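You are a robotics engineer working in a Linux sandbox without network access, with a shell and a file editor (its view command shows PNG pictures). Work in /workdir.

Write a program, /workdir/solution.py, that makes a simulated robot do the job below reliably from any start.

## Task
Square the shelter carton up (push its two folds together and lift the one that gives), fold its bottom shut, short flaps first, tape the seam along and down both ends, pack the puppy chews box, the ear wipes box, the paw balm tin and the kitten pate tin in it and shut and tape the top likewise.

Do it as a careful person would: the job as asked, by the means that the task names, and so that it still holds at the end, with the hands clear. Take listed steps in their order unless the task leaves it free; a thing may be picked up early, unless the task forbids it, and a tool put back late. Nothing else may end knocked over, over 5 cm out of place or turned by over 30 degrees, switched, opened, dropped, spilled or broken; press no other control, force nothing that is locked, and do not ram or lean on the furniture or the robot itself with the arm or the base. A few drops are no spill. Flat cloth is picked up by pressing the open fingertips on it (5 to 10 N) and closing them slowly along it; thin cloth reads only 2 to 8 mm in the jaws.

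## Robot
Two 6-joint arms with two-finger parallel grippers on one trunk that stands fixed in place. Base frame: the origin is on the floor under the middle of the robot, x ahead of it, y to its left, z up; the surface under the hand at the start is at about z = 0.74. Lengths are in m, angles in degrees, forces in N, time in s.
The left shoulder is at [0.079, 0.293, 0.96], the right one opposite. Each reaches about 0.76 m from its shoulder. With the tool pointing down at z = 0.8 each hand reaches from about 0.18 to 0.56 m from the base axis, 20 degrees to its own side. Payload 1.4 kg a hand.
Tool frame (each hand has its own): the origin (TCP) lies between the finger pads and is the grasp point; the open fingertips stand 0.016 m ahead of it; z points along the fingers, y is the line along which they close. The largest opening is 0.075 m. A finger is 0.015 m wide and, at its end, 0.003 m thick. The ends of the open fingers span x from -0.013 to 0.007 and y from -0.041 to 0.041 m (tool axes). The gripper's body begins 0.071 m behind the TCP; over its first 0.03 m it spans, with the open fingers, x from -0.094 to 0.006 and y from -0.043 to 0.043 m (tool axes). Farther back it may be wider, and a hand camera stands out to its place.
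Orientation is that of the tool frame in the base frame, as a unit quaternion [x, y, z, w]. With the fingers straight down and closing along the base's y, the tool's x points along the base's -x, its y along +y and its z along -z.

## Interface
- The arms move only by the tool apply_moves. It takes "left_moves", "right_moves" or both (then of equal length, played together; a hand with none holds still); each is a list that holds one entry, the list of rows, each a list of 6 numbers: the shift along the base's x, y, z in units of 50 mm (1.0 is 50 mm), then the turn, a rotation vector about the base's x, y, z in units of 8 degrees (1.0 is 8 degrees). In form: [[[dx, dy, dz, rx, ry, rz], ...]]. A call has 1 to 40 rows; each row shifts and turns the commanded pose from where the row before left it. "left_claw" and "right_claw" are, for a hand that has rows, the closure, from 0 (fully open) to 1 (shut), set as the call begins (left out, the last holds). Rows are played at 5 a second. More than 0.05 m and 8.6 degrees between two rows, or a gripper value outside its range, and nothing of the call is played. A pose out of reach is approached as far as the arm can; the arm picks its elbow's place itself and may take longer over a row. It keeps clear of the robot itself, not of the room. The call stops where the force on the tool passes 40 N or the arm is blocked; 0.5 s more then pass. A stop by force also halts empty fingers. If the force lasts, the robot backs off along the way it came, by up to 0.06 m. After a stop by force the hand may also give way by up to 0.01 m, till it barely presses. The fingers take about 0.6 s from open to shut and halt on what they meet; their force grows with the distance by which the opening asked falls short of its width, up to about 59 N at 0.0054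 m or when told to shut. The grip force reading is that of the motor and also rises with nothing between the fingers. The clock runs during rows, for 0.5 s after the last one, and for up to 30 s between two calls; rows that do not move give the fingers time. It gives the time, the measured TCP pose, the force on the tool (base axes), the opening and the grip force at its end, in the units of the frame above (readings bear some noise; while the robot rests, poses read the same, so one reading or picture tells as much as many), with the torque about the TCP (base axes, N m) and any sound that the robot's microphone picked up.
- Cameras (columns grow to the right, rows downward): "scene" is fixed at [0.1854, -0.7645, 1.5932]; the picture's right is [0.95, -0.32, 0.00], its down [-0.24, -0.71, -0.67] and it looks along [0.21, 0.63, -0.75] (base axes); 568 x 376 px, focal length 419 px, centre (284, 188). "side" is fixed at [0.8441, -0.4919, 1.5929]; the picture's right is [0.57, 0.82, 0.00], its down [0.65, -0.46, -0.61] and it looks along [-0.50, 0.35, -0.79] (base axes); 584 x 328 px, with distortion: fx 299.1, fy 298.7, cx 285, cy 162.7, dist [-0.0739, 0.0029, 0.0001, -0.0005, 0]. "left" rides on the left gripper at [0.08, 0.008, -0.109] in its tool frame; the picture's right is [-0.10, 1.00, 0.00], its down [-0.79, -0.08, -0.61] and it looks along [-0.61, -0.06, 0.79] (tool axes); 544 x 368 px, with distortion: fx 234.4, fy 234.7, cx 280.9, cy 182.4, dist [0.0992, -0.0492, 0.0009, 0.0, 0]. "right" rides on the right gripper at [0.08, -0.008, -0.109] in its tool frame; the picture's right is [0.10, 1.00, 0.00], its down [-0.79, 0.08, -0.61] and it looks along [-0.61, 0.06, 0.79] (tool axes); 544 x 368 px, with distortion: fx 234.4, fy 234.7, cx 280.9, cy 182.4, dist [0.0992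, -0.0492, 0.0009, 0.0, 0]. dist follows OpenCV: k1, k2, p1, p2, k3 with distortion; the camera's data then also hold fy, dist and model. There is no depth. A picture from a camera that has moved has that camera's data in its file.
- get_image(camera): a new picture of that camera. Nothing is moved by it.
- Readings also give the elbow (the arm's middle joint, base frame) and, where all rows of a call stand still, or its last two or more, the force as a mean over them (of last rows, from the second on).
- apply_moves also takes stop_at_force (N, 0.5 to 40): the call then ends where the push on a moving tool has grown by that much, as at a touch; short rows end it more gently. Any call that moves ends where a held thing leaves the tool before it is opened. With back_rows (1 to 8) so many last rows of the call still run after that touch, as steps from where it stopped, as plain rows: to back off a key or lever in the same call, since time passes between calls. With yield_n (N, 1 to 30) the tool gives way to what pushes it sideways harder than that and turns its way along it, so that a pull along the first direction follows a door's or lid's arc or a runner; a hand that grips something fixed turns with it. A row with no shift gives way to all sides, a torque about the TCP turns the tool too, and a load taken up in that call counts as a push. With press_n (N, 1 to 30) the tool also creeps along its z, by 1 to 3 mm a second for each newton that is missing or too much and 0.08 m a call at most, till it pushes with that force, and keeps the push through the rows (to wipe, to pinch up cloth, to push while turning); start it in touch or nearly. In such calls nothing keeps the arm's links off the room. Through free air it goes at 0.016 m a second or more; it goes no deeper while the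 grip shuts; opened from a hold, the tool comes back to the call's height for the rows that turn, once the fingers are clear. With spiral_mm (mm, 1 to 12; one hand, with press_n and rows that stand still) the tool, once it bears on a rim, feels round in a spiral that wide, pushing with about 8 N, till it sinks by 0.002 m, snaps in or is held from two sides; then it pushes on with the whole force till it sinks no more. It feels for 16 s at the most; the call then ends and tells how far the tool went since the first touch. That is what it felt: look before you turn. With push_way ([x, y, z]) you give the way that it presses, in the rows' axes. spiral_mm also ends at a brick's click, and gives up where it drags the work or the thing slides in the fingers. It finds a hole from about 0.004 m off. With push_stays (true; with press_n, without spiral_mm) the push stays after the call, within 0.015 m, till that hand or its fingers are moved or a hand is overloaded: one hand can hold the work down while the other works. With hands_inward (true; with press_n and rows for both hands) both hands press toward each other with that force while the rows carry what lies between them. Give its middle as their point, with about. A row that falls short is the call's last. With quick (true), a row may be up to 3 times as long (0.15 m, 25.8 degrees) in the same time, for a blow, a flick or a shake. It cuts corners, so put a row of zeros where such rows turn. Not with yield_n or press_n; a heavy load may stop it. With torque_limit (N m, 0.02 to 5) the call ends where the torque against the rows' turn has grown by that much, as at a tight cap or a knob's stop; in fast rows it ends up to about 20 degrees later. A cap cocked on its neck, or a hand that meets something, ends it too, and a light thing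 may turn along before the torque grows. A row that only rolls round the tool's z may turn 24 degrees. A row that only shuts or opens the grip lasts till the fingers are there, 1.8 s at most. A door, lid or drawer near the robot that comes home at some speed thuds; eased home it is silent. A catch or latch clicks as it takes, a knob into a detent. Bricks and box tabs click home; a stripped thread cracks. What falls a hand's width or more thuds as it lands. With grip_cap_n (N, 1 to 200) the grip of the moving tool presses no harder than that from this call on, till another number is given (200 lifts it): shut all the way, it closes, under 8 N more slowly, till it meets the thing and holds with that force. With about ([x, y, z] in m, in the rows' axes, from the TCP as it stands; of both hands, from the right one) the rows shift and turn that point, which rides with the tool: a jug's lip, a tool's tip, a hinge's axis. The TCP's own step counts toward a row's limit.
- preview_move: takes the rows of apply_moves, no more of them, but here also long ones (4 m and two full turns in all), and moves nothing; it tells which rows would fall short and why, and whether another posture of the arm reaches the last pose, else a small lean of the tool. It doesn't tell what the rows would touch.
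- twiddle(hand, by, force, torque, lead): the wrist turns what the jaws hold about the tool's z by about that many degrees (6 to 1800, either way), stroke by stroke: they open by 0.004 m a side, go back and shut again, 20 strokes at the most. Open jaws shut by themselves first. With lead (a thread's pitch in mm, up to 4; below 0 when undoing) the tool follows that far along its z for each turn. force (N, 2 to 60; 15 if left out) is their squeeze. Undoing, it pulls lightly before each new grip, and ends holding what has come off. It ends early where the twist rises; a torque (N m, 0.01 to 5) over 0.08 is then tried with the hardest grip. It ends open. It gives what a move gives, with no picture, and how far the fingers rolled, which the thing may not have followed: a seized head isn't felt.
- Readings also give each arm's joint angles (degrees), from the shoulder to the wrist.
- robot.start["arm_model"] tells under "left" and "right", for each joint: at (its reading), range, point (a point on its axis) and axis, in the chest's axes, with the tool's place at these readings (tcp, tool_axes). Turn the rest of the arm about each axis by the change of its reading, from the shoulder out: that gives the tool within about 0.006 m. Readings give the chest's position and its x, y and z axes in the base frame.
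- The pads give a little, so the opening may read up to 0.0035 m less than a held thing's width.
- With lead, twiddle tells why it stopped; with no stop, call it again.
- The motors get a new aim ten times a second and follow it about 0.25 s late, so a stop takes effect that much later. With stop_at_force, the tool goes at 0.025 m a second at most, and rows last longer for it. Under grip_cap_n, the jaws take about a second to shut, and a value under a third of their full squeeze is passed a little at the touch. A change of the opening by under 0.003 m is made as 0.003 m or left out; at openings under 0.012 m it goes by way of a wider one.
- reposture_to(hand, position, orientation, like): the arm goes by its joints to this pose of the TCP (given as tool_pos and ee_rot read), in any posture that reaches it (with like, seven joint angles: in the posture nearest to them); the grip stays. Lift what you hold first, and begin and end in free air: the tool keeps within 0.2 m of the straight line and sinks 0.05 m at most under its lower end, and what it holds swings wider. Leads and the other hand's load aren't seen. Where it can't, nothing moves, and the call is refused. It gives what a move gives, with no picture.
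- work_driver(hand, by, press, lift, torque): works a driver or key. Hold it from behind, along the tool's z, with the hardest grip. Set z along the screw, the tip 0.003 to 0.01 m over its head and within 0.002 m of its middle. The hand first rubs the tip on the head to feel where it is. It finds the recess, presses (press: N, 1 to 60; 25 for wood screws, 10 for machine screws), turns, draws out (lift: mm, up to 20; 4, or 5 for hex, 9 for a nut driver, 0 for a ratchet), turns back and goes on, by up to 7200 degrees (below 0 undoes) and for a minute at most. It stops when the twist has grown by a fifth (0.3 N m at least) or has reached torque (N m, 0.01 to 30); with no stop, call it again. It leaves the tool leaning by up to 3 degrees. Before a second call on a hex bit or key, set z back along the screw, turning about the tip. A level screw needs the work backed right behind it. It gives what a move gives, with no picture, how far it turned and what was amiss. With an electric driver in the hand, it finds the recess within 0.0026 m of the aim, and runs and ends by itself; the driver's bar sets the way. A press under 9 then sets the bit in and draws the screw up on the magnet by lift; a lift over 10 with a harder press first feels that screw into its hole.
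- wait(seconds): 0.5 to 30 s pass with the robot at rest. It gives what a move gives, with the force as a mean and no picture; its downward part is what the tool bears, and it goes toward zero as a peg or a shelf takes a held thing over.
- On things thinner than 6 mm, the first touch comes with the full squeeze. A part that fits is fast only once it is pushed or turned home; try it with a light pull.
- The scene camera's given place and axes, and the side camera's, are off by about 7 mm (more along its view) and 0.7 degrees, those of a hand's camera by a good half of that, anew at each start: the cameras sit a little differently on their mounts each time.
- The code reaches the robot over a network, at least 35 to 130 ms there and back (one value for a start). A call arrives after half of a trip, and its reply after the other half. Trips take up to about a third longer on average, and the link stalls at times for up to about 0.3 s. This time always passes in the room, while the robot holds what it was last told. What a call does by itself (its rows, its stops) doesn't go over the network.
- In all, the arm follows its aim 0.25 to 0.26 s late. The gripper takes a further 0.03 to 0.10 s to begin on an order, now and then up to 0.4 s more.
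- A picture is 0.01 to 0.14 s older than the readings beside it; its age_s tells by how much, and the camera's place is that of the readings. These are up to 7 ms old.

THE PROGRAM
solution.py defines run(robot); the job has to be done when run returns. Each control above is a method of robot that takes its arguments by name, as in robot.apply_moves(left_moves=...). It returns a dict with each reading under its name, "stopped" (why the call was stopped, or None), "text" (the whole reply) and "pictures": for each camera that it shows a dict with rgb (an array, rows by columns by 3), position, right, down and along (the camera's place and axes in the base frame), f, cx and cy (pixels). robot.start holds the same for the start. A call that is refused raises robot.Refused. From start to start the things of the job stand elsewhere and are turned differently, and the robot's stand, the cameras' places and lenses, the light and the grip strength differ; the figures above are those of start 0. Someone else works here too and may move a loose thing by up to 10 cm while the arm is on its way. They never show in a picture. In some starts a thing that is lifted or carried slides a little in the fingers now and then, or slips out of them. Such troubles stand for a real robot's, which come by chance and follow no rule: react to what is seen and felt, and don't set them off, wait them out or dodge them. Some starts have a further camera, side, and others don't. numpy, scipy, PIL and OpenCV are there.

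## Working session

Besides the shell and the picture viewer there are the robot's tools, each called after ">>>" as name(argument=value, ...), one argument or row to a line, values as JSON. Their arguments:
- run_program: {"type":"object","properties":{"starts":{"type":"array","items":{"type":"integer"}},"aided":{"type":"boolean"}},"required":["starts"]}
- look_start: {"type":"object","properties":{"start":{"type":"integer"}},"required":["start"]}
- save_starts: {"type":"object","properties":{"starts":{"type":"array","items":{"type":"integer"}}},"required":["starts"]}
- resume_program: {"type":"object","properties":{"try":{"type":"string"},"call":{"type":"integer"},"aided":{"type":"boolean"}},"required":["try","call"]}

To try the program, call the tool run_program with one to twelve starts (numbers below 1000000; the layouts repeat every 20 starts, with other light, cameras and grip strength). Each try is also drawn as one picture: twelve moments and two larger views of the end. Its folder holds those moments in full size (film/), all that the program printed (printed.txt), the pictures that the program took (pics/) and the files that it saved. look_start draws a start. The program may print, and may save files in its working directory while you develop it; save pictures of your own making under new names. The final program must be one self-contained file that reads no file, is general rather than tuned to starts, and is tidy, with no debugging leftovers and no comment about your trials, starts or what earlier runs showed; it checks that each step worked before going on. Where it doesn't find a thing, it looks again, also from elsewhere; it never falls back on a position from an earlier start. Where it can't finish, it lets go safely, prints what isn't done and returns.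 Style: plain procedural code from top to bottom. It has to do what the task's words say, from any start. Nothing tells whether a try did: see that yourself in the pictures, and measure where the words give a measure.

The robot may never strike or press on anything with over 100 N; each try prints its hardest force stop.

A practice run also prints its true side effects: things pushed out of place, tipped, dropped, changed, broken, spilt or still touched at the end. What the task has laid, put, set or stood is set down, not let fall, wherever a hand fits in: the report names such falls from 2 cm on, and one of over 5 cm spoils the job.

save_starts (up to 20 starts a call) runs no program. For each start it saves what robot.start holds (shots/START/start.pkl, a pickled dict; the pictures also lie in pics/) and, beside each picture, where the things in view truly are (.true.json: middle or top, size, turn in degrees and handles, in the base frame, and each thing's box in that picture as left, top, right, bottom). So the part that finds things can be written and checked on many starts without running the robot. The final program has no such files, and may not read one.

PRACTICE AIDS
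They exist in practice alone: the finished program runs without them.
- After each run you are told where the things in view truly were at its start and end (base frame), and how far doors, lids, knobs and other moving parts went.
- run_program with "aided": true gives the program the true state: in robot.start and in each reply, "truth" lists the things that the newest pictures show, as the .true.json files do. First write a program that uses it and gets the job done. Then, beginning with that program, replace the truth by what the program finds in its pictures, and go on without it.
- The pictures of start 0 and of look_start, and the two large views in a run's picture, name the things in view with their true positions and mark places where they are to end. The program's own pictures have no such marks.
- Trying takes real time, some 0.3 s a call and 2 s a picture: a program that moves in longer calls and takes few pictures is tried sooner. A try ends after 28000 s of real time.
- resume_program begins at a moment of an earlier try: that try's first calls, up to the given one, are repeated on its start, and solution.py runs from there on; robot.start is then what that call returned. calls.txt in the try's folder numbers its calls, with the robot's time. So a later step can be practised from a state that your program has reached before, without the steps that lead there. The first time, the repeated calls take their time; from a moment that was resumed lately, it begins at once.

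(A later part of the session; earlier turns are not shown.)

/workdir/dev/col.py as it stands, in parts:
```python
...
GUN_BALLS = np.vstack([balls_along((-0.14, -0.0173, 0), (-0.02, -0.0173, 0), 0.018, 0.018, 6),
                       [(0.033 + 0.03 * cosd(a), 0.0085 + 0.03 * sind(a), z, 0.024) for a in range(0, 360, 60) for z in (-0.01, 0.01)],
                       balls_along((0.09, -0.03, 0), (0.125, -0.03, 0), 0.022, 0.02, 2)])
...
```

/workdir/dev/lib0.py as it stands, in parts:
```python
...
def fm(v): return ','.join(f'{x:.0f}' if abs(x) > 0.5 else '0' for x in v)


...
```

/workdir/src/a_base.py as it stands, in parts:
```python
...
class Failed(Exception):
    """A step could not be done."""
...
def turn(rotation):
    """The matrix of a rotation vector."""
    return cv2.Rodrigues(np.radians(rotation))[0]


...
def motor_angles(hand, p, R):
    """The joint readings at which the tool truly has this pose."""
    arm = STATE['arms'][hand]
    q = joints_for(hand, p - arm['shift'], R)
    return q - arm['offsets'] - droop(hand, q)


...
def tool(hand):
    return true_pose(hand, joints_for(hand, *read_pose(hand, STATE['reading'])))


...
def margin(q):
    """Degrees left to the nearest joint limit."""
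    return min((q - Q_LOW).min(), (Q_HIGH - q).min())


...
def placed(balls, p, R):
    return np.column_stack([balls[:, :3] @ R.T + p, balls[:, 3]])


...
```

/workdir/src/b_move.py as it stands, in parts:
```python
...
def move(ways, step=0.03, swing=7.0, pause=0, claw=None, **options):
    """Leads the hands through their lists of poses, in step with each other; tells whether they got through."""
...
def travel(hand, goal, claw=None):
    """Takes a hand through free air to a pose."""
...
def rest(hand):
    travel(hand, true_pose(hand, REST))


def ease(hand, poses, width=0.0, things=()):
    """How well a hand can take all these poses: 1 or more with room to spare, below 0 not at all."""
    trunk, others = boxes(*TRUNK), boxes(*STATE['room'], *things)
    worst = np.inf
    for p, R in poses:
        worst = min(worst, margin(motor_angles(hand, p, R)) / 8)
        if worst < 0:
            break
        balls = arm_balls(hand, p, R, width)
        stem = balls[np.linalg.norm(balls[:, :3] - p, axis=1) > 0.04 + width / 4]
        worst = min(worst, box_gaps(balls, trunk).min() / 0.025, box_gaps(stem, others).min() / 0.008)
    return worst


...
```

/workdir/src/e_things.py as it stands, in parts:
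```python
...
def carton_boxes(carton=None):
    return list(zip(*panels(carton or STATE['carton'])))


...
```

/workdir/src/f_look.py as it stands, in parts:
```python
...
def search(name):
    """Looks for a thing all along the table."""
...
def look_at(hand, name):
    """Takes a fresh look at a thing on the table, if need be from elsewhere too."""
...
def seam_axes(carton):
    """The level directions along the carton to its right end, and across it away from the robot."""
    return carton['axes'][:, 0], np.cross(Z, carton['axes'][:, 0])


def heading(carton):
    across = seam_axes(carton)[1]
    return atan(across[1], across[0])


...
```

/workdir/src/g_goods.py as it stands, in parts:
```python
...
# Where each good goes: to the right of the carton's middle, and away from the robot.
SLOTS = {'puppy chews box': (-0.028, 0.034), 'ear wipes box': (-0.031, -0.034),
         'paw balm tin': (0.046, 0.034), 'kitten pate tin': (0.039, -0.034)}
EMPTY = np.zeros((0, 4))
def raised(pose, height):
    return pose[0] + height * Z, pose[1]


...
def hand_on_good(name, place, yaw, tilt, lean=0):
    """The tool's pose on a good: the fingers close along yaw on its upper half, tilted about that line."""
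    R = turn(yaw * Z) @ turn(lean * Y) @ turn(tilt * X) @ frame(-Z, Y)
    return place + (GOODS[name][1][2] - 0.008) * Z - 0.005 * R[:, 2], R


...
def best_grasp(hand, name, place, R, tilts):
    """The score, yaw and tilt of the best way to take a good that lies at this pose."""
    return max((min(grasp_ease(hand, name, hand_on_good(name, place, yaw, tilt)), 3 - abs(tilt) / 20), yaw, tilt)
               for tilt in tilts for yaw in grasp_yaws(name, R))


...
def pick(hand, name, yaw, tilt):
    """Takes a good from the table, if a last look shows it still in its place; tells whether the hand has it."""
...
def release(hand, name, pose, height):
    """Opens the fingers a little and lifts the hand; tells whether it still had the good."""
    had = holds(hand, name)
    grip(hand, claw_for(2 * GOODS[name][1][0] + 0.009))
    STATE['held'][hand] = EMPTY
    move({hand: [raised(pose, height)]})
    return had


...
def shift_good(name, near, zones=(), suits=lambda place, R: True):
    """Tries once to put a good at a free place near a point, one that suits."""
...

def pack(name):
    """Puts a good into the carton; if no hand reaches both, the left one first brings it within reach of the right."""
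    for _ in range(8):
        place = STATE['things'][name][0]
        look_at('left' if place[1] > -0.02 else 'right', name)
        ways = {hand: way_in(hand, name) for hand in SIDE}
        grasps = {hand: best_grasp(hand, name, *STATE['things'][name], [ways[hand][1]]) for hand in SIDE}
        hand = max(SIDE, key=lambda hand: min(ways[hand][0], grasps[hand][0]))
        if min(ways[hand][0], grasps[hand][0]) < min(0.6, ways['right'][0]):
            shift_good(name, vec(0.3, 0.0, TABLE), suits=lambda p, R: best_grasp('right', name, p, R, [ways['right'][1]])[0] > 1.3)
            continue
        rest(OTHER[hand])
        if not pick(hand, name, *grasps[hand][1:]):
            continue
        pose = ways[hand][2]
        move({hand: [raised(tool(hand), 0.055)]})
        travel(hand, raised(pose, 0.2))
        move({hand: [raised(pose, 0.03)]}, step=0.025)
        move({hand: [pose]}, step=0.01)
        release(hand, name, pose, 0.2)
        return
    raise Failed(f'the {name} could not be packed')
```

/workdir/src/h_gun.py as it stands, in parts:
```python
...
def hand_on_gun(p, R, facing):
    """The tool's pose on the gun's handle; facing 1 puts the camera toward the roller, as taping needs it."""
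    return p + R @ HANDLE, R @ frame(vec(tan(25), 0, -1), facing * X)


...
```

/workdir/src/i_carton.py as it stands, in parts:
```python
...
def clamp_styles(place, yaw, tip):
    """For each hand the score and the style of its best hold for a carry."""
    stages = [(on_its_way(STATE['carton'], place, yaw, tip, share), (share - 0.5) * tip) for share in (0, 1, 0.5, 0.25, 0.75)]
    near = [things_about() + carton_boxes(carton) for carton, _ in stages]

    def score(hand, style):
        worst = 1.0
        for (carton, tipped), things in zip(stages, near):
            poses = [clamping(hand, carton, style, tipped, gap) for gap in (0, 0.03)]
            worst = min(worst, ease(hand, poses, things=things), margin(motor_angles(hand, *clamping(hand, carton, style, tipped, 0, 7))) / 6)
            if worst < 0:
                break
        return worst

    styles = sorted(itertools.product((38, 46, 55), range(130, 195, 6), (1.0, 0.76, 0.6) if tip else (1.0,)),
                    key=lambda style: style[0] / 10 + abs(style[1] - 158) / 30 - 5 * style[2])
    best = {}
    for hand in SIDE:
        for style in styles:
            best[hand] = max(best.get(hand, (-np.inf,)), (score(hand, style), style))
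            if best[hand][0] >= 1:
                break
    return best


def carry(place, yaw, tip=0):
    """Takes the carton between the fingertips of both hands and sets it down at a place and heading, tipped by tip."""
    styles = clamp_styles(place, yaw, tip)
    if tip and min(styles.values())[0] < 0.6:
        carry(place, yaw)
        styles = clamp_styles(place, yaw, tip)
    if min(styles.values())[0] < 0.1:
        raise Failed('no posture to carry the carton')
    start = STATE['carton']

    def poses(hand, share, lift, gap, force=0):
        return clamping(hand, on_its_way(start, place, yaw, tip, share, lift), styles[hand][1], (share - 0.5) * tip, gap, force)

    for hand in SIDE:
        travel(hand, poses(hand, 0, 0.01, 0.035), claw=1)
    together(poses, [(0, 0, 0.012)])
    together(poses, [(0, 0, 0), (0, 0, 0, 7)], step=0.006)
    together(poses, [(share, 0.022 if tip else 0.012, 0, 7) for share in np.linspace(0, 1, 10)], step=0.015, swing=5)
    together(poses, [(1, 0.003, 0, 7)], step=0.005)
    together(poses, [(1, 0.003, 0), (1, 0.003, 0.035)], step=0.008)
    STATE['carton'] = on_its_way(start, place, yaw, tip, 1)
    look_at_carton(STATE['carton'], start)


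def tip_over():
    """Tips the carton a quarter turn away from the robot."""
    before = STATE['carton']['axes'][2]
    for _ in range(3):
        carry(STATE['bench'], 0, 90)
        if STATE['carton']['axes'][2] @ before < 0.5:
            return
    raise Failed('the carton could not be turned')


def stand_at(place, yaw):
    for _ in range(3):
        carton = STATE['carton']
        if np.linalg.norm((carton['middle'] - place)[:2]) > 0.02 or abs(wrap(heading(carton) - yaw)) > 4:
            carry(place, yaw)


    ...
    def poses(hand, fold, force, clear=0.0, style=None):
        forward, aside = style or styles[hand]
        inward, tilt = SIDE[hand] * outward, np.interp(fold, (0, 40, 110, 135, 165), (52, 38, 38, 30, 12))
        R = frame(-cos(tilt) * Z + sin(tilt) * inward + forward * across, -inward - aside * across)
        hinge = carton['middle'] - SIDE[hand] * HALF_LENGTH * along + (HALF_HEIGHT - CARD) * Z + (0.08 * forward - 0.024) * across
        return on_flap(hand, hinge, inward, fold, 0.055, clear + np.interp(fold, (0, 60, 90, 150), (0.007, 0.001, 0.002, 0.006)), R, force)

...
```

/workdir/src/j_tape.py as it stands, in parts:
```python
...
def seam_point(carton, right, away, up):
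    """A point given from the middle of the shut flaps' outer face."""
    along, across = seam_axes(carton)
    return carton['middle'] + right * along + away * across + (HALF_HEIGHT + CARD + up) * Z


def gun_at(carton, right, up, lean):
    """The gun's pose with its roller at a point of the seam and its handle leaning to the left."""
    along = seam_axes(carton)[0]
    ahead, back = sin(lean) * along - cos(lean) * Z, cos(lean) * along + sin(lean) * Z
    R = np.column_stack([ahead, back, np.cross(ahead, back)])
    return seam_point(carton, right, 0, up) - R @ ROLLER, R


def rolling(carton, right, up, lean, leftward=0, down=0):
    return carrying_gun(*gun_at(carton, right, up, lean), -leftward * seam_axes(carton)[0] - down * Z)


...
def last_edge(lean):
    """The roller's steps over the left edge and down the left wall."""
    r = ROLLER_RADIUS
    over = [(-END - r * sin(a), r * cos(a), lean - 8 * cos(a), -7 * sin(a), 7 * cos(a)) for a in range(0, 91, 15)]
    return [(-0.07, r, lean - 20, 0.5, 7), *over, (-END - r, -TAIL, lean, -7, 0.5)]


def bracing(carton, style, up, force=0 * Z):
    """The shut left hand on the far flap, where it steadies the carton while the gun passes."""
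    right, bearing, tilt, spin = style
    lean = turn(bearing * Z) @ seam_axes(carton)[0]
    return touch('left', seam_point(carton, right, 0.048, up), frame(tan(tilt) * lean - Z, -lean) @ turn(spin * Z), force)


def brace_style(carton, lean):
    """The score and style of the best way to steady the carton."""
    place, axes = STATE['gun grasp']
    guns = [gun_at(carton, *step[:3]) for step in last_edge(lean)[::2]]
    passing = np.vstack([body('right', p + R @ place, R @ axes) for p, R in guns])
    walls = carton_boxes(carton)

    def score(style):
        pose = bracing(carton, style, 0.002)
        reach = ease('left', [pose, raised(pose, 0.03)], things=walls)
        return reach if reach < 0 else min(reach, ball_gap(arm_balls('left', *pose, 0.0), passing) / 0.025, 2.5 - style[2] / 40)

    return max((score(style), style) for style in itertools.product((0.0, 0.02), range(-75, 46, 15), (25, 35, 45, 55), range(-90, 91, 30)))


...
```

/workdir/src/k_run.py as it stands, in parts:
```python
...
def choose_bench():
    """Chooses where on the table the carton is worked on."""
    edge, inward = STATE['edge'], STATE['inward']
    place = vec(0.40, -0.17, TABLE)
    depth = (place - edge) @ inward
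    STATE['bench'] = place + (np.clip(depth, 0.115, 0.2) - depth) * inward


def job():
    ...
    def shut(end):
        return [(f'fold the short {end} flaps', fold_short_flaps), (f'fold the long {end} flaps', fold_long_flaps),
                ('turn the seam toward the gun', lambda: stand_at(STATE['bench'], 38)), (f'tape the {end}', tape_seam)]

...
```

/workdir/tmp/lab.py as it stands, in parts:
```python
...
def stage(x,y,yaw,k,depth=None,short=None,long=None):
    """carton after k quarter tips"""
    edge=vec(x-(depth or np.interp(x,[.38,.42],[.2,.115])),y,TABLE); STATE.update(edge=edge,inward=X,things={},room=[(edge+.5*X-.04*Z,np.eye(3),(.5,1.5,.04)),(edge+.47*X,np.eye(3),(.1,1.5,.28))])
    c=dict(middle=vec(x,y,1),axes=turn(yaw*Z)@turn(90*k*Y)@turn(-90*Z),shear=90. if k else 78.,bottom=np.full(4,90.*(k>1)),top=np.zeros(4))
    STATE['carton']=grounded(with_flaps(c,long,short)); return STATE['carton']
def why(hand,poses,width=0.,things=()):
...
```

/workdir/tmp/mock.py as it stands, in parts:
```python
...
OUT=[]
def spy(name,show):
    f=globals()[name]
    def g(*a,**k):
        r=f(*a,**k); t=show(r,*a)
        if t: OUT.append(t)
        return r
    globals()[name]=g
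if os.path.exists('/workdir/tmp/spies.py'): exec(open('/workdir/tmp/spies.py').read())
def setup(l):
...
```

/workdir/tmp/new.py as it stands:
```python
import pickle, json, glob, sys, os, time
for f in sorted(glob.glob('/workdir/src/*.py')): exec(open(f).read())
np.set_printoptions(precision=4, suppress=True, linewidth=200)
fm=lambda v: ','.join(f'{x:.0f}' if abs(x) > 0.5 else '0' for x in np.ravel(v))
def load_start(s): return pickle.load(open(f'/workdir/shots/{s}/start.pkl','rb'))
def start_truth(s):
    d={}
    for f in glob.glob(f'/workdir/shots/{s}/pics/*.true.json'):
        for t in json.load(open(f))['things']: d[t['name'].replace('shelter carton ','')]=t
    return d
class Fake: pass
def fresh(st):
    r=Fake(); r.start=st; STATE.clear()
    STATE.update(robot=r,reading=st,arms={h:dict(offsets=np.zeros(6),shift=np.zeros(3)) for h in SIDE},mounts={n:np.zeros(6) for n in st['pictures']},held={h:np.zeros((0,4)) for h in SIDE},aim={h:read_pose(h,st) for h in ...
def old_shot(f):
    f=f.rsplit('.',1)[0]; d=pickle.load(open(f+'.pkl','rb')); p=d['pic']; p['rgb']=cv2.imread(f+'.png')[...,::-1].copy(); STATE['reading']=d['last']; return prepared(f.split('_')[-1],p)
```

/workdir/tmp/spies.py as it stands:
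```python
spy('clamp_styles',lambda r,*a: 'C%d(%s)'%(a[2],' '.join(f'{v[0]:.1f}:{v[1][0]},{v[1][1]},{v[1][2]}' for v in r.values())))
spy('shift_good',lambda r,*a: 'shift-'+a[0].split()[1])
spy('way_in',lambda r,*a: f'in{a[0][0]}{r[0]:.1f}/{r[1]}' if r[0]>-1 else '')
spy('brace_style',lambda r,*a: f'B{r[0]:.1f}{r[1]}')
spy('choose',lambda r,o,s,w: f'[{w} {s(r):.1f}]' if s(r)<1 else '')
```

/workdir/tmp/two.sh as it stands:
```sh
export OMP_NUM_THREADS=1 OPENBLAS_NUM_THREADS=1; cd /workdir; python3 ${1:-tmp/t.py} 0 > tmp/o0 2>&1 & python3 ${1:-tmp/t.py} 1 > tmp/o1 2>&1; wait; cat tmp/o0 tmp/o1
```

```bash
cd /workdir && cat > tmp/t.py <<'EOF'
exec(open('/workdir/tmp/lab.py').read())
STATE['gun grasp']=pl,ax=hand_on_gun(0*Z,np.eye(3),1); STATE['held']['right']=placed(GUN_BALLS,-ax.T@pl,ax.T); r=ROLLER_RADIUS
k=(1,3)[int(sys.argv[1])]
def tape(c,lean,l0):
    st=[(END+r,-TAIL,l0,7,0),(END+r,0,l0,7,0),(.1,r,l0,2,7),(0,r,l0+10,1,7)]+last_edge(lean)[::2]
    P=[(p+R@pl,R@ax) for p,R in (gun_at(c,*s[:3]) for s in st)]
    m=[margin(motor_angles('right',*rolling(c,*s)))/5 for s in st]; e=ease('right',P,.02,carton_boxes(c))
    return min(e,min(m)),(why('right',P,.02,carton_boxes(c)).split(' |')[0].split(' ball')[0].split(' ',1)[1] if e<min(m) else f'L#{np.argmin(m)}'),l0
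for x in (.31,.34,.37,.40,.44,.48):
  for y in (-.15,-.20):
    o=f'{k} {x} {y}'
    for psi in (20,27,34,41):
        c=stage(x,y,psi,k,short=90,long=90); b=max(tape(c,52,l0) for l0 in (-5,-15,5)); o+=f' |{b[0]:4.1f} {b[2]:3} {b[1] if b[0]<1 else "":15}'
    print(o)
EOF
tmp/two.sh
```

```text
1 0.31 -0.15 | 0.1   5 L#7             | 0.2   5 #8 trunk1 4mm   |-0.1   5 #8 trunk1 -25mm |-1.2   5 #8 trunk1 -45mm
1 0.31 -0.2 | 1.2   5                 | 0.0   5 #8 trunk1 1mm   |-0.5   5 #8 trunk1 -28mm |-1.5   5 #8 trunk1 -59mm
1 0.34 -0.15 | 1.4   5                 | 1.1   5                 | 0.2   5 #8 trunk1 4mm   |-0.3   5 #8 trunk1 -19mm
1 0.34 -0.2 | 1.4   5                 | 1.1   5                 | 0.1   5 #8 trunk1 2mm   |-0.4   5 #8 trunk1 -30mm
1 0.37 -0.15 | 1.6   5                 | 1.8   5                 | 1.2   5                 | 0.4   5 #8 trunk1 9mm  
1 0.37 -0.2 | 1.6   5                 | 1.9   5                 | 1.2   5                 | 0.3   5 #8 trunk1 7mm  
1 0.4 -0.15 | 1.9   5                 | 2.3   5                 | 2.0   5                 | 1.4   5                
1 0.4 -0.2 | 2.1   5                 | 2.5   5                 | 2.2   5                 | 1.6   5                
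1 0.44 -0.15 | 2.5   5                 | 3.0   5                 | 3.1   5                 | 2.7   5                
1 0.44 -0.2 | 2.8   5                 | 3.1  -5                 | 3.0   5                 | 2.9   5                
1 0.48 -0.15 | 2.8   5                 | 3.0   5                 | 3.1   5                 | 3.1   5                
1 0.48 -0.2 | 3.0   5                 | 3.1   5                 | 3.1   5                 | 3.0   5                
3 0.31 -0.15 | 0.3   5 #8 trunk0 6mm   | 0.2   5 #8 trunk1 4mm   |-0.1   5 #8 trunk1 -25mm |-1.2   5 #8 trunk1 -45mm
3 0.31 -0.2 | 0.3   5 #8 trunk0 6mm   | 0.0   5 #8 trunk1 1mm   |-0.5   5 #8 trunk1 -28mm |-1.5   5 #8 trunk1 -59mm
3 0.34 -0.15 | 0.3   5 #8 trunk0 6mm   | 0.3   5 #8 trunk0 6mm   | 0.2   5 #8 trunk1 4mm   |-0.3   5 #8 trunk1 -19mm
3 0.34 -0.2 | 0.3   5 #8 trunk0 6mm   | 0.3   5 #8 trunk0 6mm   | 0.1   5 #8 trunk1 2mm   |-0.4   5 #8 trunk1 -30mm
3 0.37 -0.15 | 0.3   5 #8 trunk0 6mm   | 0.3   5 #8 trunk0 6mm   | 0.3   5 #8 trunk0 6mm   | 0.3   5 #8 trunk0 6mm  
3 0.37 -0.2 | 0.3   5 #8 trunk0 6mm   | 0.3   5 #8 trunk0 6mm   | 0.3   5 #8 trunk0 6mm   | 0.3   5 #8 trunk0 6mm  
3 0.4 -0.15 | 0.6   5 #8 trunk0 15mm  | 0.3   5 #8 trunk0 7mm   | 0.3   5 #8 trunk0 6mm   | 0.3   5 #8 trunk0 6mm  
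3 0.4 -0.2 | 0.6   5 #8 trunk0 15mm  | 0.3   5 #8 trunk0 7mm   | 0.3   5 #8 trunk0 6mm   | 0.3   5 #8 trunk0 6mm  
3 0.44 -0.15 | 1.9   5                 | 1.2   5                 | 0.7   5 #8 trunk0 17mm  | 0.4   5 #8 trunk0 10mm 
3 0.44 -0.2 | 1.9   5                 | 1.2   5                 | 0.7   5 #8 trunk0 17mm  | 0.4   5 #8 trunk0 10mm 
3 0.48 -0.15 | 2.7   5                 | 2.7   5                 | 2.1   5                 | 1.6   5                
3 0.48 -0.2 | 2.9   5                 | 2.7   5                 | 2.1   5                 | 1.6   5                
```

```bash
cd /workdir && python3 - <<'EOF'
s=open('tmp/t.py').read()
s=s[:s.index('for x in (.31')]+'''for x in (.33,.37,.40,.44,.50):
  for y in (-.15,-.20):
    o=f'{k} {x} {y}'
    for psi in (0,8,15,22):
        c=stage(x,y,psi,k,short=90,long=90); b=max(tape(c,52,l0) for l0 in (-5,5)); STATE['reading']['right_gripper_width']=.02; o+=f' |{b[0]:4.1f} {b[2]:2} {b[1] if b[0]<1 else "":14} B{brace_style(c,52)[0]:.1f}'
    print(o)
c=stage(.42,-.17,10,k,short=90,long=90)
if k==3:
  for s in [(END+r,-TAIL,-5,7,0),(0,r,5,1,7)]+last_edge(52)[::4]: print(motor_angles('right',*rolling(c,*s)).round(),fm(1000*rolling(c,*s[:3])[0]))
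'''
open('tmp/t.py','w').write(s)
EOF
tmp/two.sh
```

```text
1 0.33 -0.15 |-5.7  5 L#7            B-0.0 |-3.9  5 L#7            B-0.0 |-0.1  5 L#7            B-0.0 | 1.4  5                B-0.0
1 0.33 -0.2 |-5.2  5 L#7            B-0.0 |-0.8  5 L#7            B-0.0 | 1.5  5                B-0.0 | 1.4  5                B-0.0
1 0.37 -0.15 |-2.9  5 L#7            B-0.0 |-0.3  5 L#7            B-0.0 | 1.4  5                B-0.0 | 1.6  5                B-0.0
1 0.37 -0.2 |-2.0  5 L#7            B-0.0 | 1.4  5                B-0.0 | 1.5  5                B-0.0 | 1.7  5                B-0.0
1 0.4 -0.15 |-2.2  5 L#5            B-0.0 | 1.0  5                B-0.0 | 1.7  5                B-0.0 | 2.0  5                B-0.0
1 0.4 -0.2 | 0.7  5 L#7            B-0.0 | 1.5  5                B-0.0 | 1.8  5                B-0.0 | 2.2  5                B-0.0
1 0.44 -0.15 |-2.2  5 L#5            B-0.0 | 1.3  5                B-0.0 | 2.2  5                B-0.0 | 2.7  5                B-0.0
1 0.44 -0.2 | 1.0  5                B-0.2 | 2.0  5                B-0.0 | 2.5  5                B-0.0 | 2.9  5                B-0.0
1 0.5 -0.15 |-2.2  5 L#5            B-0.0 |-2.2  5 L#7            B-0.1 | 2.6  5                B-0.0 | 2.8  5                B-0.0
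1 0.5 -0.2 |-2.2  5 L#6            B-0.3 | 2.6  5                B-0.2 | 2.9  5                B-0.0 | 3.0  5                B-0.0
3 0.33 -0.15 |-4.3  5 L#7            B-0.0 |-0.8  5 L#7            B-0.0 | 0.3  5 #8 trunk0 6mm  B-0.0 | 0.3  5 #8 trunk0 6mm  B-0.0
3 0.33 -0.2 |-1.5  5 L#7            B-0.0 | 0.3  5 #8 trunk0 6mm  B-0.0 | 0.3  5 #8 trunk0 6mm  B-0.0 | 0.3  5 #8 trunk0 6mm  B0.9
3 0.37 -0.15 |-2.2  5 L#6            B-0.0 | 0.9  5 #8 trunk0 23mm B-0.0 | 0.3  5 #8 trunk0 8mm  B-0.0 | 0.3  5 #8 trunk0 6mm  B-0.0
3 0.37 -0.2 | 1.5  5                B-0.0 | 0.9  5 #8 trunk0 23mm B-0.0 | 0.3  5 #8 trunk0 8mm  B-0.0 | 0.3  5 #8 trunk0 6mm  B0.0
3 0.4 -0.15 |-2.2  5 L#7            B-0.0 | 1.4  5                B-0.0 | 1.1  5                B-0.0 | 0.5  5 #8 trunk0 11mm B-0.0
3 0.4 -0.2 | 1.4  5                B-0.0 | 1.5  5                B-0.0 | 1.1  5                B-0.0 | 0.5  5 #8 trunk0 11mm B-0.0
3 0.44 -0.15 |-2.2  5 L#6            B-0.0 | 1.7  5                B-0.0 | 2.2  5                B-0.0 | 1.7  5                B-0.0
3 0.44 -0.2 | 1.6  5                B-0.0 | 2.0  5                B-0.0 | 2.5  5                B-0.0 | 1.7  5                B-0.0
3 0.5 -0.15 |-2.2  5 L#5            B-0.1 | 2.2  5                B-0.0 | 2.5  5                B-0.0 | 2.7  5                B-0.0
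3 0.5 -0.2 | 2.1  5                B-0.1 | 2.5  5                B-0.0 | 2.7  5                B-0.1 | 2.9  5                B-0.0
[-14. -12. 136.  -6.  57.   2.] 456,-337,1000
[ 25. -19. 126.  11. 105.   3.] 428,-178,1069
[ 58.   9. 105.  15. 143.   3.] 395,-25,1046
[ 68.  33.  79.  34. 161.  -1.] 378,64,1018
[ 69.  44.  80.  30. 170.  -7.] 374,82,946
```

```bash
cd /workdir && python3 - <<'EOF'
s=open('src/j_tape.py').read()
s=s.replace('''    """The gun's pose with its roller at a point of the seam and its handle leaning to the left."""''','''    """The gun's pose with its roller at a point of the seam and its handle leaning to the left.

    Low on the left wall it also cants away from the robot, which keeps the wrist off the trunk."""''')
s=s.replace('''    R = np.column_stack([ahead, back, np.cross(ahead, back)])
    return seam_point(carton, right, 0, up) - R @ ROLLER, R''','''    point = seam_point(carton, right, 0, up)
    cant = np.interp(point[2] - TABLE, (0.055, 0.1), (8, 0)) * (right < 0)
    R = turn(-cant * along) @ np.column_stack([ahead, back, np.cross(ahead, back)])
    return point - R @ ROLLER, R''')
s=s.replace("return reach if reach < 0 else","return reach - 9 if reach < 0 else")
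open('src/j_tape.py','w').write(s)
s=open('tmp/t.py').read()
s=s[:s.index('for x in (.33')]+'''for x in (.35,.39,.44,.49):
  for y in (-.13,-.18,-.23):
    o=f'{k} {x} {y}'
    for psi in (20,26,32,38):
        c=stage(x,y,psi,k,short=90,long=90); b=tape(c,52,-5); STATE['reading']['right_gripper_width']=.02; B=brace_style(c,52); o+=f' |{b[0]:4.1f} B{B[0]:4.1f} {fm(B[1][1:]) if B[0]>0 else "":11}'
    print(o)
'''
open('tmp/t.py','w').write(s)
EOF
tmp/two.sh
```

```text
1 0.35 -0.13 | 1.4 B-1.4             | 1.4 B-0.2             | 0.8 B 0.8 -30,55,-30  | 0.1 B 1.1 -45,55,-60 
1 0.35 -0.18 | 1.4 B-0.7             | 1.5 B 0.1 -30,55,-30  | 0.8 B 1.0 -30,55,-30  |-0.1 B 1.4 -45,45,-60 
1 0.35 -0.23 | 1.5 B-0.6             | 1.6 B 0.4 -30,55,-30  | 0.8 B 1.0 -30,55,-30  |-0.0 B 1.1 -45,55,-30 
1 0.39 -0.13 | 1.7 B-1.6             | 2.0 B-0.7             | 1.9 B 0.2 -30,55,-30  | 1.4 B 1.0 -30,55,-30 
1 0.39 -0.18 | 1.8 B-1.2             | 2.2 B-0.5             | 2.0 B 0.6 -30,55,-30  | 1.4 B 1.1 -45,55,-30 
1 0.39 -0.23 | 2.0 B-1.0             | 2.3 B-0.3             | 2.2 B 0.8 -30,55,-30  | 1.6 B 1.0 -30,55,-30 
1 0.44 -0.13 | 2.4 B-1.8             | 2.8 B-1.3             | 3.0 B-0.7             | 2.7 B 0.4 -30,55,-30 
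1 0.44 -0.18 | 2.7 B-1.8             | 3.0 B-1.0             | 3.1 B-0.3             | 3.0 B 0.8 -30,55,-30 
1 0.44 -0.23 | 2.9 B-1.7             | 3.1 B-0.7             | 3.0 B-0.3             | 2.9 B 0.1 -15,55,-30 
1 0.49 -0.13 | 2.7 B-2.0             | 2.9 B-1.7             | 3.0 B-1.1             | 2.9 B-0.3            
1 0.49 -0.18 | 2.9 B-1.7             | 3.0 B-1.7             | 3.0 B-0.8             | 2.9 B-0.3            
1 0.49 -0.23 | 3.0 B-1.9             | 3.0 B-1.5             | 2.9 B-0.9             | 2.6 B-0.1            
3 0.35 -0.13 | 1.0 B-1.8             | 1.0 B-1.0             | 0.9 B 0.5 -30,55,-30  | 0.2 B 1.2 -45,45,-30 
3 0.35 -0.18 | 1.0 B-0.9             | 1.0 B 0.0 -30,55,-30  | 1.0 B 1.0 -30,55,-30  | 0.1 B 1.4 -45,45,-30 
3 0.35 -0.23 | 1.0 B-0.4             | 1.0 B 1.0 -30,55,-30  | 1.0 B 1.0 -30,55,-30  |-0.0 B 1.2 -45,45,-30 
3 0.39 -0.13 | 1.4 B-1.8             | 1.1 B-1.2             | 1.0 B-0.0             | 1.0 B 1.1 -45,55,-30 
3 0.39 -0.18 | 1.4 B-1.1             | 1.1 B-0.4             | 1.0 B 1.0 -30,55,-30  | 1.0 B 1.2 -45,45,-30 
3 0.39 -0.23 | 1.4 B-1.0             | 1.1 B 0.2 -30,55,-30  | 1.0 B 1.0 -30,55,-30  | 1.0 B 1.1 -45,55,-30 
3 0.44 -0.13 | 2.6 B-1.5             | 2.3 B-1.2             | 1.8 B-0.4             | 1.4 B 0.9 -30,55,-30 
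3 0.44 -0.18 | 2.8 B-1.5             | 2.3 B-0.9             | 1.8 B 0.2 -30,55,-30  | 1.4 B 1.0 -30,55,-30 
3 0.44 -0.23 | 2.9 B-1.6             | 2.3 B-0.7             | 1.8 B-0.1             | 1.4 B 1.0 -30,55,-30 
3 0.49 -0.13 | 2.5 B-1.4             | 2.7 B-1.5             | 2.8 B-0.9             | 3.0 B 0.2 -30,55,-30 
3 0.49 -0.18 | 2.7 B-1.9             | 2.9 B-1.3             | 3.0 B-0.7             | 2.9 B 0.3 -30,55,-30 
3 0.49 -0.23 | 2.9 B-1.9             | 3.0 B-1.6             | 2.9 B-0.7             | 2.8 B-0.1            
```

```bash
cd /workdir && python3 - <<'EOF'
s=open('src/j_tape.py').read()
s=s.replace("itertools.product((0.0, 0.02), range(-75, 46, 15), (25, 35, 45, 55), range(-90, 91, 30))","itertools.product((-0.06, -0.03, 0.0, 0.03), range(-80, 1, 10), (35, 45, 55, 65), range(-90, 31, 20))")
s=s.replace("right, 0.048, up","right, 0.055, up")
open('src/j_tape.py','w').write(s)
s=open('src/i_carton.py').read()
s=s.replace("itertools.product((38, 46, 55), range(130, 195, 6), (1.0, 0.76, 0.6) if tip else (1.0,))","itertools.product((38, 46, 55, 31, 25), range(110, 195, 4), (1.0, 0.76, 0.6) if tip else (1.0,))").replace("style[0] / 10 +","abs(style[0] - 38) / 10 +").replace("for gap in (0, 0.03)]","for gap in (0, 0.02)]")
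open('src/i_carton.py','w').write(s)
s=open('tmp/t.py').read()
s=s[:s.index('for x in (.35')]+'''for x,P in ((.35,(24,28,32,36)),(.39,(28,33,38,43)),(.44,(33,38,43,48)),(.485,(38,43,48,53))):
  for y in (-.12,-.16,-.20):
    o=f'{k} {x} {y}'
    for psi in P:
        c=stage(x,y,psi,k,short=90,long=90); b=tape(c,52,-5); STATE['reading']['right_gripper_width']=.02; B=brace_style(c,52); C=min(clamp_styles(c['middle'],psi-20,0).values()); o+=f' |{psi} {min(b[0],1.5):3.1f} B{B[0]:4.1f} {B[1][0]*100:2.0f} C{C[0]:4.1f}'
    print(o)
'''
open('tmp/t.py','w').write(s)
EOF
tmp/two.sh
```

```text
1 0.35 -0.12 |24 1.5 B-0.1 -6 C 1.0 |28 1.2 B 0.8 -6 C 1.0 |32 0.8 B 1.1 -6 C 1.0 |36 0.3 B 1.3 -6 C 1.0
1 0.35 -0.16 |24 1.5 B 0.7 -6 C 1.0 |28 1.3 B 1.1 -6 C 1.0 |32 0.8 B 1.3 -6 C 1.0 |36 0.3 B 1.4 -3 C 1.0
1 0.35 -0.2 |24 1.5 B 0.9 -6 C 1.0 |28 1.3 B 1.1 -6 C 1.0 |32 0.8 B 1.4 -6 C 1.0 |36 0.2 B 1.4  0 C 1.0
1 0.39 -0.12 |28 1.5 B 0.4 -6 C 1.0 |33 1.5 B 1.0 -6 C 1.0 |38 1.3 B 1.3 -6 C 1.0 |43 0.9 B 1.4  0 C 1.0
1 0.39 -0.16 |28 1.5 B 0.9 -6 C 1.0 |33 1.5 B 1.1 -6 C 1.0 |38 1.4 B 1.4 -6 C 1.0 |43 0.9 B 1.4  0 C 1.0
1 0.39 -0.2 |28 1.5 B 1.0 -6 C 1.0 |33 1.5 B 1.3 -6 C 1.0 |38 1.5 B 1.4 -6 C 1.0 |43 0.9 B 1.4 -6 C 0.9
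1 0.44 -0.12 |33 1.5 B 0.7 -6 C 1.0 |38 1.5 B 1.1 -6 C 1.0 |43 1.5 B 1.3 -6 C 1.0 |48 1.5 B 1.4  0 C 0.9
1 0.44 -0.16 |33 1.5 B 0.9 -6 C 1.0 |38 1.5 B 1.1 -3 C 1.0 |43 1.5 B 1.4 -6 C 0.9 |48 1.5 B 1.4 -6 C 0.9
1 0.44 -0.2 |33 1.5 B 1.1 -6 C 1.0 |38 1.5 B 1.1 -3 C 0.9 |43 1.5 B 1.3 -6 C 0.9 |48 1.5 B 1.4 -6 C 0.5
1 0.485 -0.12 |38 1.5 B 0.9 -6 C 1.0 |43 1.5 B 1.1 -6 C 1.0 |48 1.5 B 1.4 -3 C 0.9 |53 -2.2 B 1.4 -6 C 0.5
1 0.485 -0.16 |38 1.5 B 1.0 -6 C 1.0 |43 1.5 B 1.1 -3 C 0.9 |48 1.3 B 1.3 -6 C 0.5 |53 -2.2 B 1.4 -6 C 0.5
1 0.485 -0.2 |38 1.5 B 1.1 -6 C 0.9 |43 1.5 B 1.1 -3 C 0.5 |48 -2.2 B 1.1 -3 C 0.5 |53 -2.2 B 1.3 -6 C-0.4
3 0.35 -0.12 |24 1.0 B-1.1 -6 C 1.0 |28 1.0 B-0.3 -6 C 1.0 |32 0.9 B 0.8 -6 C 0.9 |36 0.5 B 1.4 -6 C 0.9
3 0.35 -0.16 |24 1.0 B-0.0 -6 C 1.0 |28 1.0 B 0.8 -6 C 1.0 |32 0.9 B 1.1  0 C 0.9 |36 0.5 B 1.4 -6 C 0.9
3 0.35 -0.2 |24 1.0 B 0.7 -6 C 1.0 |28 1.0 B 1.1 -3 C 1.0 |32 1.0 B 1.1  3 C 0.9 |36 0.4 B 1.4 -6 C 0.9
3 0.39 -0.12 |28 1.0 B-0.4 -6 C 1.0 |33 1.0 B 0.7 -6 C 1.0 |38 1.0 B 1.4 -6 C 1.0 |43 1.0 B 1.4 -6 C 1.0
3 0.39 -0.16 |28 1.0 B 0.4 -6 C 1.0 |33 1.0 B 1.1 -3 C 1.0 |38 1.0 B 1.4 -3 C 1.0 |43 1.0 B 1.4  3 C 1.0
3 0.39 -0.2 |28 1.0 B 1.0 -6 C 1.0 |33 1.0 B 1.3 -6 C 1.0 |38 1.0 B 1.4 -3 C 1.0 |43 1.0 B 1.4 -3 C 1.0
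3 0.44 -0.12 |33 1.5 B 0.4 -6 C 1.0 |38 1.4 B 1.1 -6 C 1.0 |43 1.2 B 1.4 -6 C 1.0 |48 1.1 B 1.4  3 C 1.0
3 0.44 -0.16 |33 1.5 B 0.9 -6 C 1.0 |38 1.4 B 1.1  0 C 1.0 |43 1.2 B 1.4 -3 C 1.0 |48 1.1 B 1.4 -3 C 1.0
3 0.44 -0.2 |33 1.5 B 1.1 -6 C 1.0 |38 1.4 B 1.1  0 C 1.0 |43 1.2 B 1.4 -6 C 1.0 |48 1.1 B 1.4 -3 C 1.0
3 0.485 -0.12 |38 1.5 B 0.9 -6 C 1.0 |43 1.5 B 1.1  0 C 1.0 |48 1.5 B 1.4 -6 C 1.0 |53 1.5 B 1.4 -3 C 0.8
3 0.485 -0.16 |38 1.5 B 1.1 -6 C 1.0 |43 1.5 B 1.1  0 C 1.0 |48 1.5 B 1.4 -6 C 0.8 |53 1.5 B 1.4 -3 C 0.8
3 0.485 -0.2 |38 1.5 B 1.1 -3 C 1.0 |43 1.5 B 1.1  0 C 1.0 |48 1.5 B 1.1  0 C 0.8 |53 1.5 B 1.4 -6 C-1.0
```

```bash
cd /workdir && python3 - <<'EOF'
def sub(f,*pairs):
    s=open(f).read()
    for a,b in zip(pairs[::2],pairs[1::2]):
        assert a in s,(f,a); s=s.replace(a,b)
    open(f,'w').write(s)
open('tmp/ed.py','w').write('''import glob,re
def F(k): return glob.glob(f'/workdir/src/{k}_*.py')[0] if len(k)==1 else k
def sub(f,*pairs):
    f=F(f); s=open(f).read()
    for a,b in zip(pairs[::2],pairs[1::2]):
        assert a in s,(f,a); s=s.replace(a,b)
    open(f,'w').write(s)
def redef(f,name,text):
    """replace a top-level function"""
    f=F(f); s=open(f).read(); m=re.search(r'^def '+name+r'\\(.*?(?=\\n\\n\\n|\\n*\\Z)',s,re.S|re.M); assert m,name
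    open(f,'w').write(s[:m.start()]+text.strip('\\n')+s[m.end():] if text else s[:m.start()-3]+s[m.end():])
''')
exec(open('tmp/ed.py').read())
sub('a','> 0.04 + width / 4','> 0.05 + width / 4')
sub('g',"""SLOTS = {'puppy chews box': (-0.028, 0.034), 'ear wipes box': (-0.031, -0.034),
         'paw balm tin': (0.046, 0.034), 'kitten pate tin': (0.039, -0.034)}""","""SLOTS = {'puppy chews box': (-0.042, 0.035), 'ear wipes box': (0.041, 0.034),
         'paw balm tin': (-0.044, -0.024), 'kitten pate tin': (0.017, -0.022)}""","- 0.008) * Z - 0.005 * R[:, 2], R","- 0.011) * Z - FINGER * R[:, 2], R")
redef('g','way_in','''
def way_in(name):
    """The score, tilt and pose with which the right hand can best lower a good to its slot between the upright flaps."""
    carton, half = STATE['carton'], GOODS[name][1]
    along, across = seam_axes(carton)
    place = carton['middle'] + SLOTS[name][0] * along + SLOTS[name][1] * across + (CARD + half[2] - HALF_HEIGHT) * Z
    walls, best = carton_boxes(), (-np.inf,)
    skews = (0, -6, 6) if name.endswith('box') else range(-24, 25, 8)
    for side, skew, tilt, lean in itertools.product((0, 180), skews, range(-18, 25, 6), range(-15, 16, 5)):
        pose = hand_on_good(name, place + 0.011 * Z, heading(carton) + side + skew, tilt, lean)
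        if ease('right', [pose], 2 * half[0] + 0.004, walls) > best[0]:
            score = ease('right', [raised(pose, height) for height in (0, 0.05, 0.1, 0.19)], 2 * half[0] + 0.004, walls)
            best = max(best, (score, tilt, pose), key=lambda way: way[0])
    return best
''')
redef('g','pack','''
def pack(name):
    """Puts a good into the carton with the right hand; if need be the left one first brings it within reach."""
    for _ in range(8):
        look_at('left' if STATE['things'][name][0][1] > -0.02 else 'right', name)
        _, tilt, pose = way_in(name)
        tilts = (tilt, tilt - 6, tilt + 6)
        score, *grasp = best_grasp('right', name, *STATE['things'][name], tilts)
        if score < 0.7:
            shift_good(name, vec(0.3, 0.0, TABLE), suits=lambda p, R: best_grasp('right', name, p, R, tilts)[0] > 1.4)
            continue
        rest('left')
        if not pick('right', name, *grasp):
            continue
        move({'right': [raised(tool('right'), 0.055)]})
        travel('right', raised(pose, 0.19))
        move({'right': [raised(pose, 0.03)]}, step=0.025)
        move({'right': [pose]}, step=0.01)
        release('right', name, pose, 0.19)
        return
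    raise Failed(f'the {name} could not be packed')
''')
sub('g',"+ 0.009))\n    STATE","+ 0.006))\n    STATE")
sub('i','''    if tip and min(styles.values())[0] < 0.6:
        carry(place, yaw)
        styles = clamp_styles(place, yaw, tip)
''','','''        carry(STATE['bench'], 0, 90)
        if''','''        score, _, yaw = max((min(clamp_styles(STATE['bench'], yaw, 90).values())[0], -abs(yaw + 3), yaw) for yaw in (-10, -3, 4))
        if score < 0.5:
            carry(STATE['bench'], 0)
            continue
        carry(STATE['bench'], yaw, 90)
        if''',"""    before = STATE['carton']['axes'][2]
    for _ in range(3):""","""    before = STATE['carton']['axes'][2]
    for _ in range(5):""","poses(hand, 0, 0.01, 0.035)","poses(hand, 0, 0, 0.025)","(1, 0.003, 0.035)","(1, 0.003, 0.025)","for gap in (0, 0.02)]","for gap in (0, 0.025)]")
sub('k',"vec(0.40, -0.17, TABLE)","vec(0.41, -0.17, TABLE)","0.115, 0.2)","0.115, 0.21)","stand_at(STATE['bench'], 38)","stand_at(STATE['bench'], STATE['slew'])","- depth) * inward\n","- depth) * inward\n    STATE['slew'] = np.interp(STATE['bench'][0], (0.35, 0.39, 0.44, 0.49), (31, 37, 40, 41))\n")
sub('j',"(-0.06, -0.03, 0.0, 0.03), range(-80, 1, 10)","(-0.06, -0.03, 0.0), range(-80, 1, 10)","right, 0.055, up","right, 0.048, up","2.5 - style[2] / 40","1.5 + 6 * style[0] - style[2] / 500")
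sub('tmp/spies.py',"f'in{a[0][0]}{r[0]:.1f}/{r[1]}' if r[0]>-1 else ''","f'in{r[0]:.1f}'","""spy('clamp_styles',lambda r,*a: 'C%d(%s)'%(a[2],' '.join(f'{v[0]:.1f}:{v[1][0]},{v[1][1]},{v[1][2]}' for v in r.values())))""","""carry0=carry
def carry(p,y,tip=0):
    r=clamp_styles(p,y,tip); OUT.append('%s(%.1f %s)'%('T' if tip else 'Y',min(r.values())[0],' '.join(f'{v[1][0]}'+f'{v[1][2]}'[1:]*(v[1][2]<1) for v in r.values()))); carry0(p,y,tip)""","f'B{r[0]:.1f}{r[1]}'","f'B{r[0]:.1f}'","'shift-'+a[0].split()[1]","'>'+a[0].split()[1][0]")
EOF
cat > tmp/all.sh <<'EOF'
export OMP_NUM_THREADS=1 OPENBLAS_NUM_THREADS=1; cd /workdir; python3 tmp/mock.py ${1:-0 1 2 3 4 5 6 7 8 9} > tmp/o0 2>&1 & python3 tmp/mock.py ${2:-10 11 12 13 14 15 16 17 18 19} > tmp/o1 2>&1; wait; cat tmp/o0 tmp/o1
EOF
chmod +x tmp/all.sh; tmp/all.sh "13 3 6" "7 8"
```

```text
13 420s 158c 37p cpu9 C90(1.0:38,158,0.76 0.3:55,146,0.76) C0(1.0:38,158,1.0 1.0:55,158,1.0) C90(1.0:38,158,0.76 0.3:55,146,0.76) C0(1.0:38,162,1.0 1.0:38,138,1.0) B1.4(-0.06, -50, 45, -70) C90(0.3:55,138,0.6 1.0:31,150,1.0) C0(1.0:38,166,1.0 1.0:38,138,1.0) C90(1.0:38,154,1.0 1.0:38,150,1.0) C90(1.0:46,158,0.76 1.0:46,158,0.76) inl-0.7/-24 inr-0.1/-6 FAIL 12 pack the puppy chews box: the right hand cannot reach its next pose @move:15<travel:74<pack:143
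3 449s 169c 39p cpu11 C90(1.0:38,158,1.0 0.3:55,146,0.76) C0(1.0:38,158,1.0 1.0:55,158,1.0) C90(1.0:38,158,1.0 0.3:55,146,0.76) C0(1.0:38,162,1.0 1.0:38,122,1.0) B1.4(-0.06, -50, 45, -70) C90(0.3:55,138,0.6 1.0:31,150,1.0) C0(1.0:38,166,1.0 1.0:38,122,1.0) C90(1.0:38,158,1.0 1.0:38,150,1.0) C90(1.0:38,154,1.0 1.0:46,158,0.76) inl-0.7/-24 inr-0.1/-6 shift-chews inl-0.7/-24 inr-0.1/-6 FAIL 12 pack the puppy chews box: the right hand cannot reach its next pose @move:15<travel:74<pack:143
6 438s 168c 39p cpu12 C90(1.0:38,170,0.6 0.3:55,146,0.76) C0(1.0:38,170,1.0 1.0:55,182,1.0) C90(1.0:38,162,0.76 0.3:55,146,0.76) C0(1.0:38,162,1.0 0.8:31,118,1.0) B1.4(0.03, -40, 45, -30) C90(-0.0:38,194,0.76 0.4:38,154,0.76) C0(1.0:38,170,1.0 0.8:31,118,1.0) C90(1.0:46,154,1.0 1.0:46,158,0.76) C90(1.0:55,166,0.6 1.0:46,154,0.76) inl-0.7/-18 inr-0.0/-18 shift-chews inl-0.7/-18 inr-0.0/-18 FAIL 12 pack the puppy chews box: the right hand cannot reach its next pose @move:15<travel:74<pack:143
7 42s 22c 2p cpu0 shift-pate FAIL 3 lay the tape gun ready: the right hand cannot reach its next pose @move:15<lay_gun:52<park_gun:61
8 422s 161c 37p cpu11 shift-pate C90(1.0:38,158,0.6 0.3:55,146,0.76) C0(1.0:38,158,1.0 1.0:55,158,1.0) C90(1.0:38,158,0.6 0.3:55,146,0.76) C0(1.0:38,162,1.0 1.0:38,118,1.0) B1.4(0.03, -40, 45, -30) C90(-0.0:38,194,0.76 0.9:31,146,1.0) C0(1.0:38,170,1.0 1.0:38,118,1.0) C90(1.0:46,158,0.76 1.0:46,154,1.0) C90(1.0:55,166,0.6 1.0:46,158,0.76) inl-0.1/-6 inr-0.0/-12 FAIL 12 pack the puppy chews box: no way to move the puppy chews box @shift_good:100<pack:136Traceback (most recent call last):
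  File "<stdin>", line 19, in <module>
  File "<string>", line 6, in sub
AssertionError: ('/workdir/src/a_base.py', '> 0.04 + width / 4')
```

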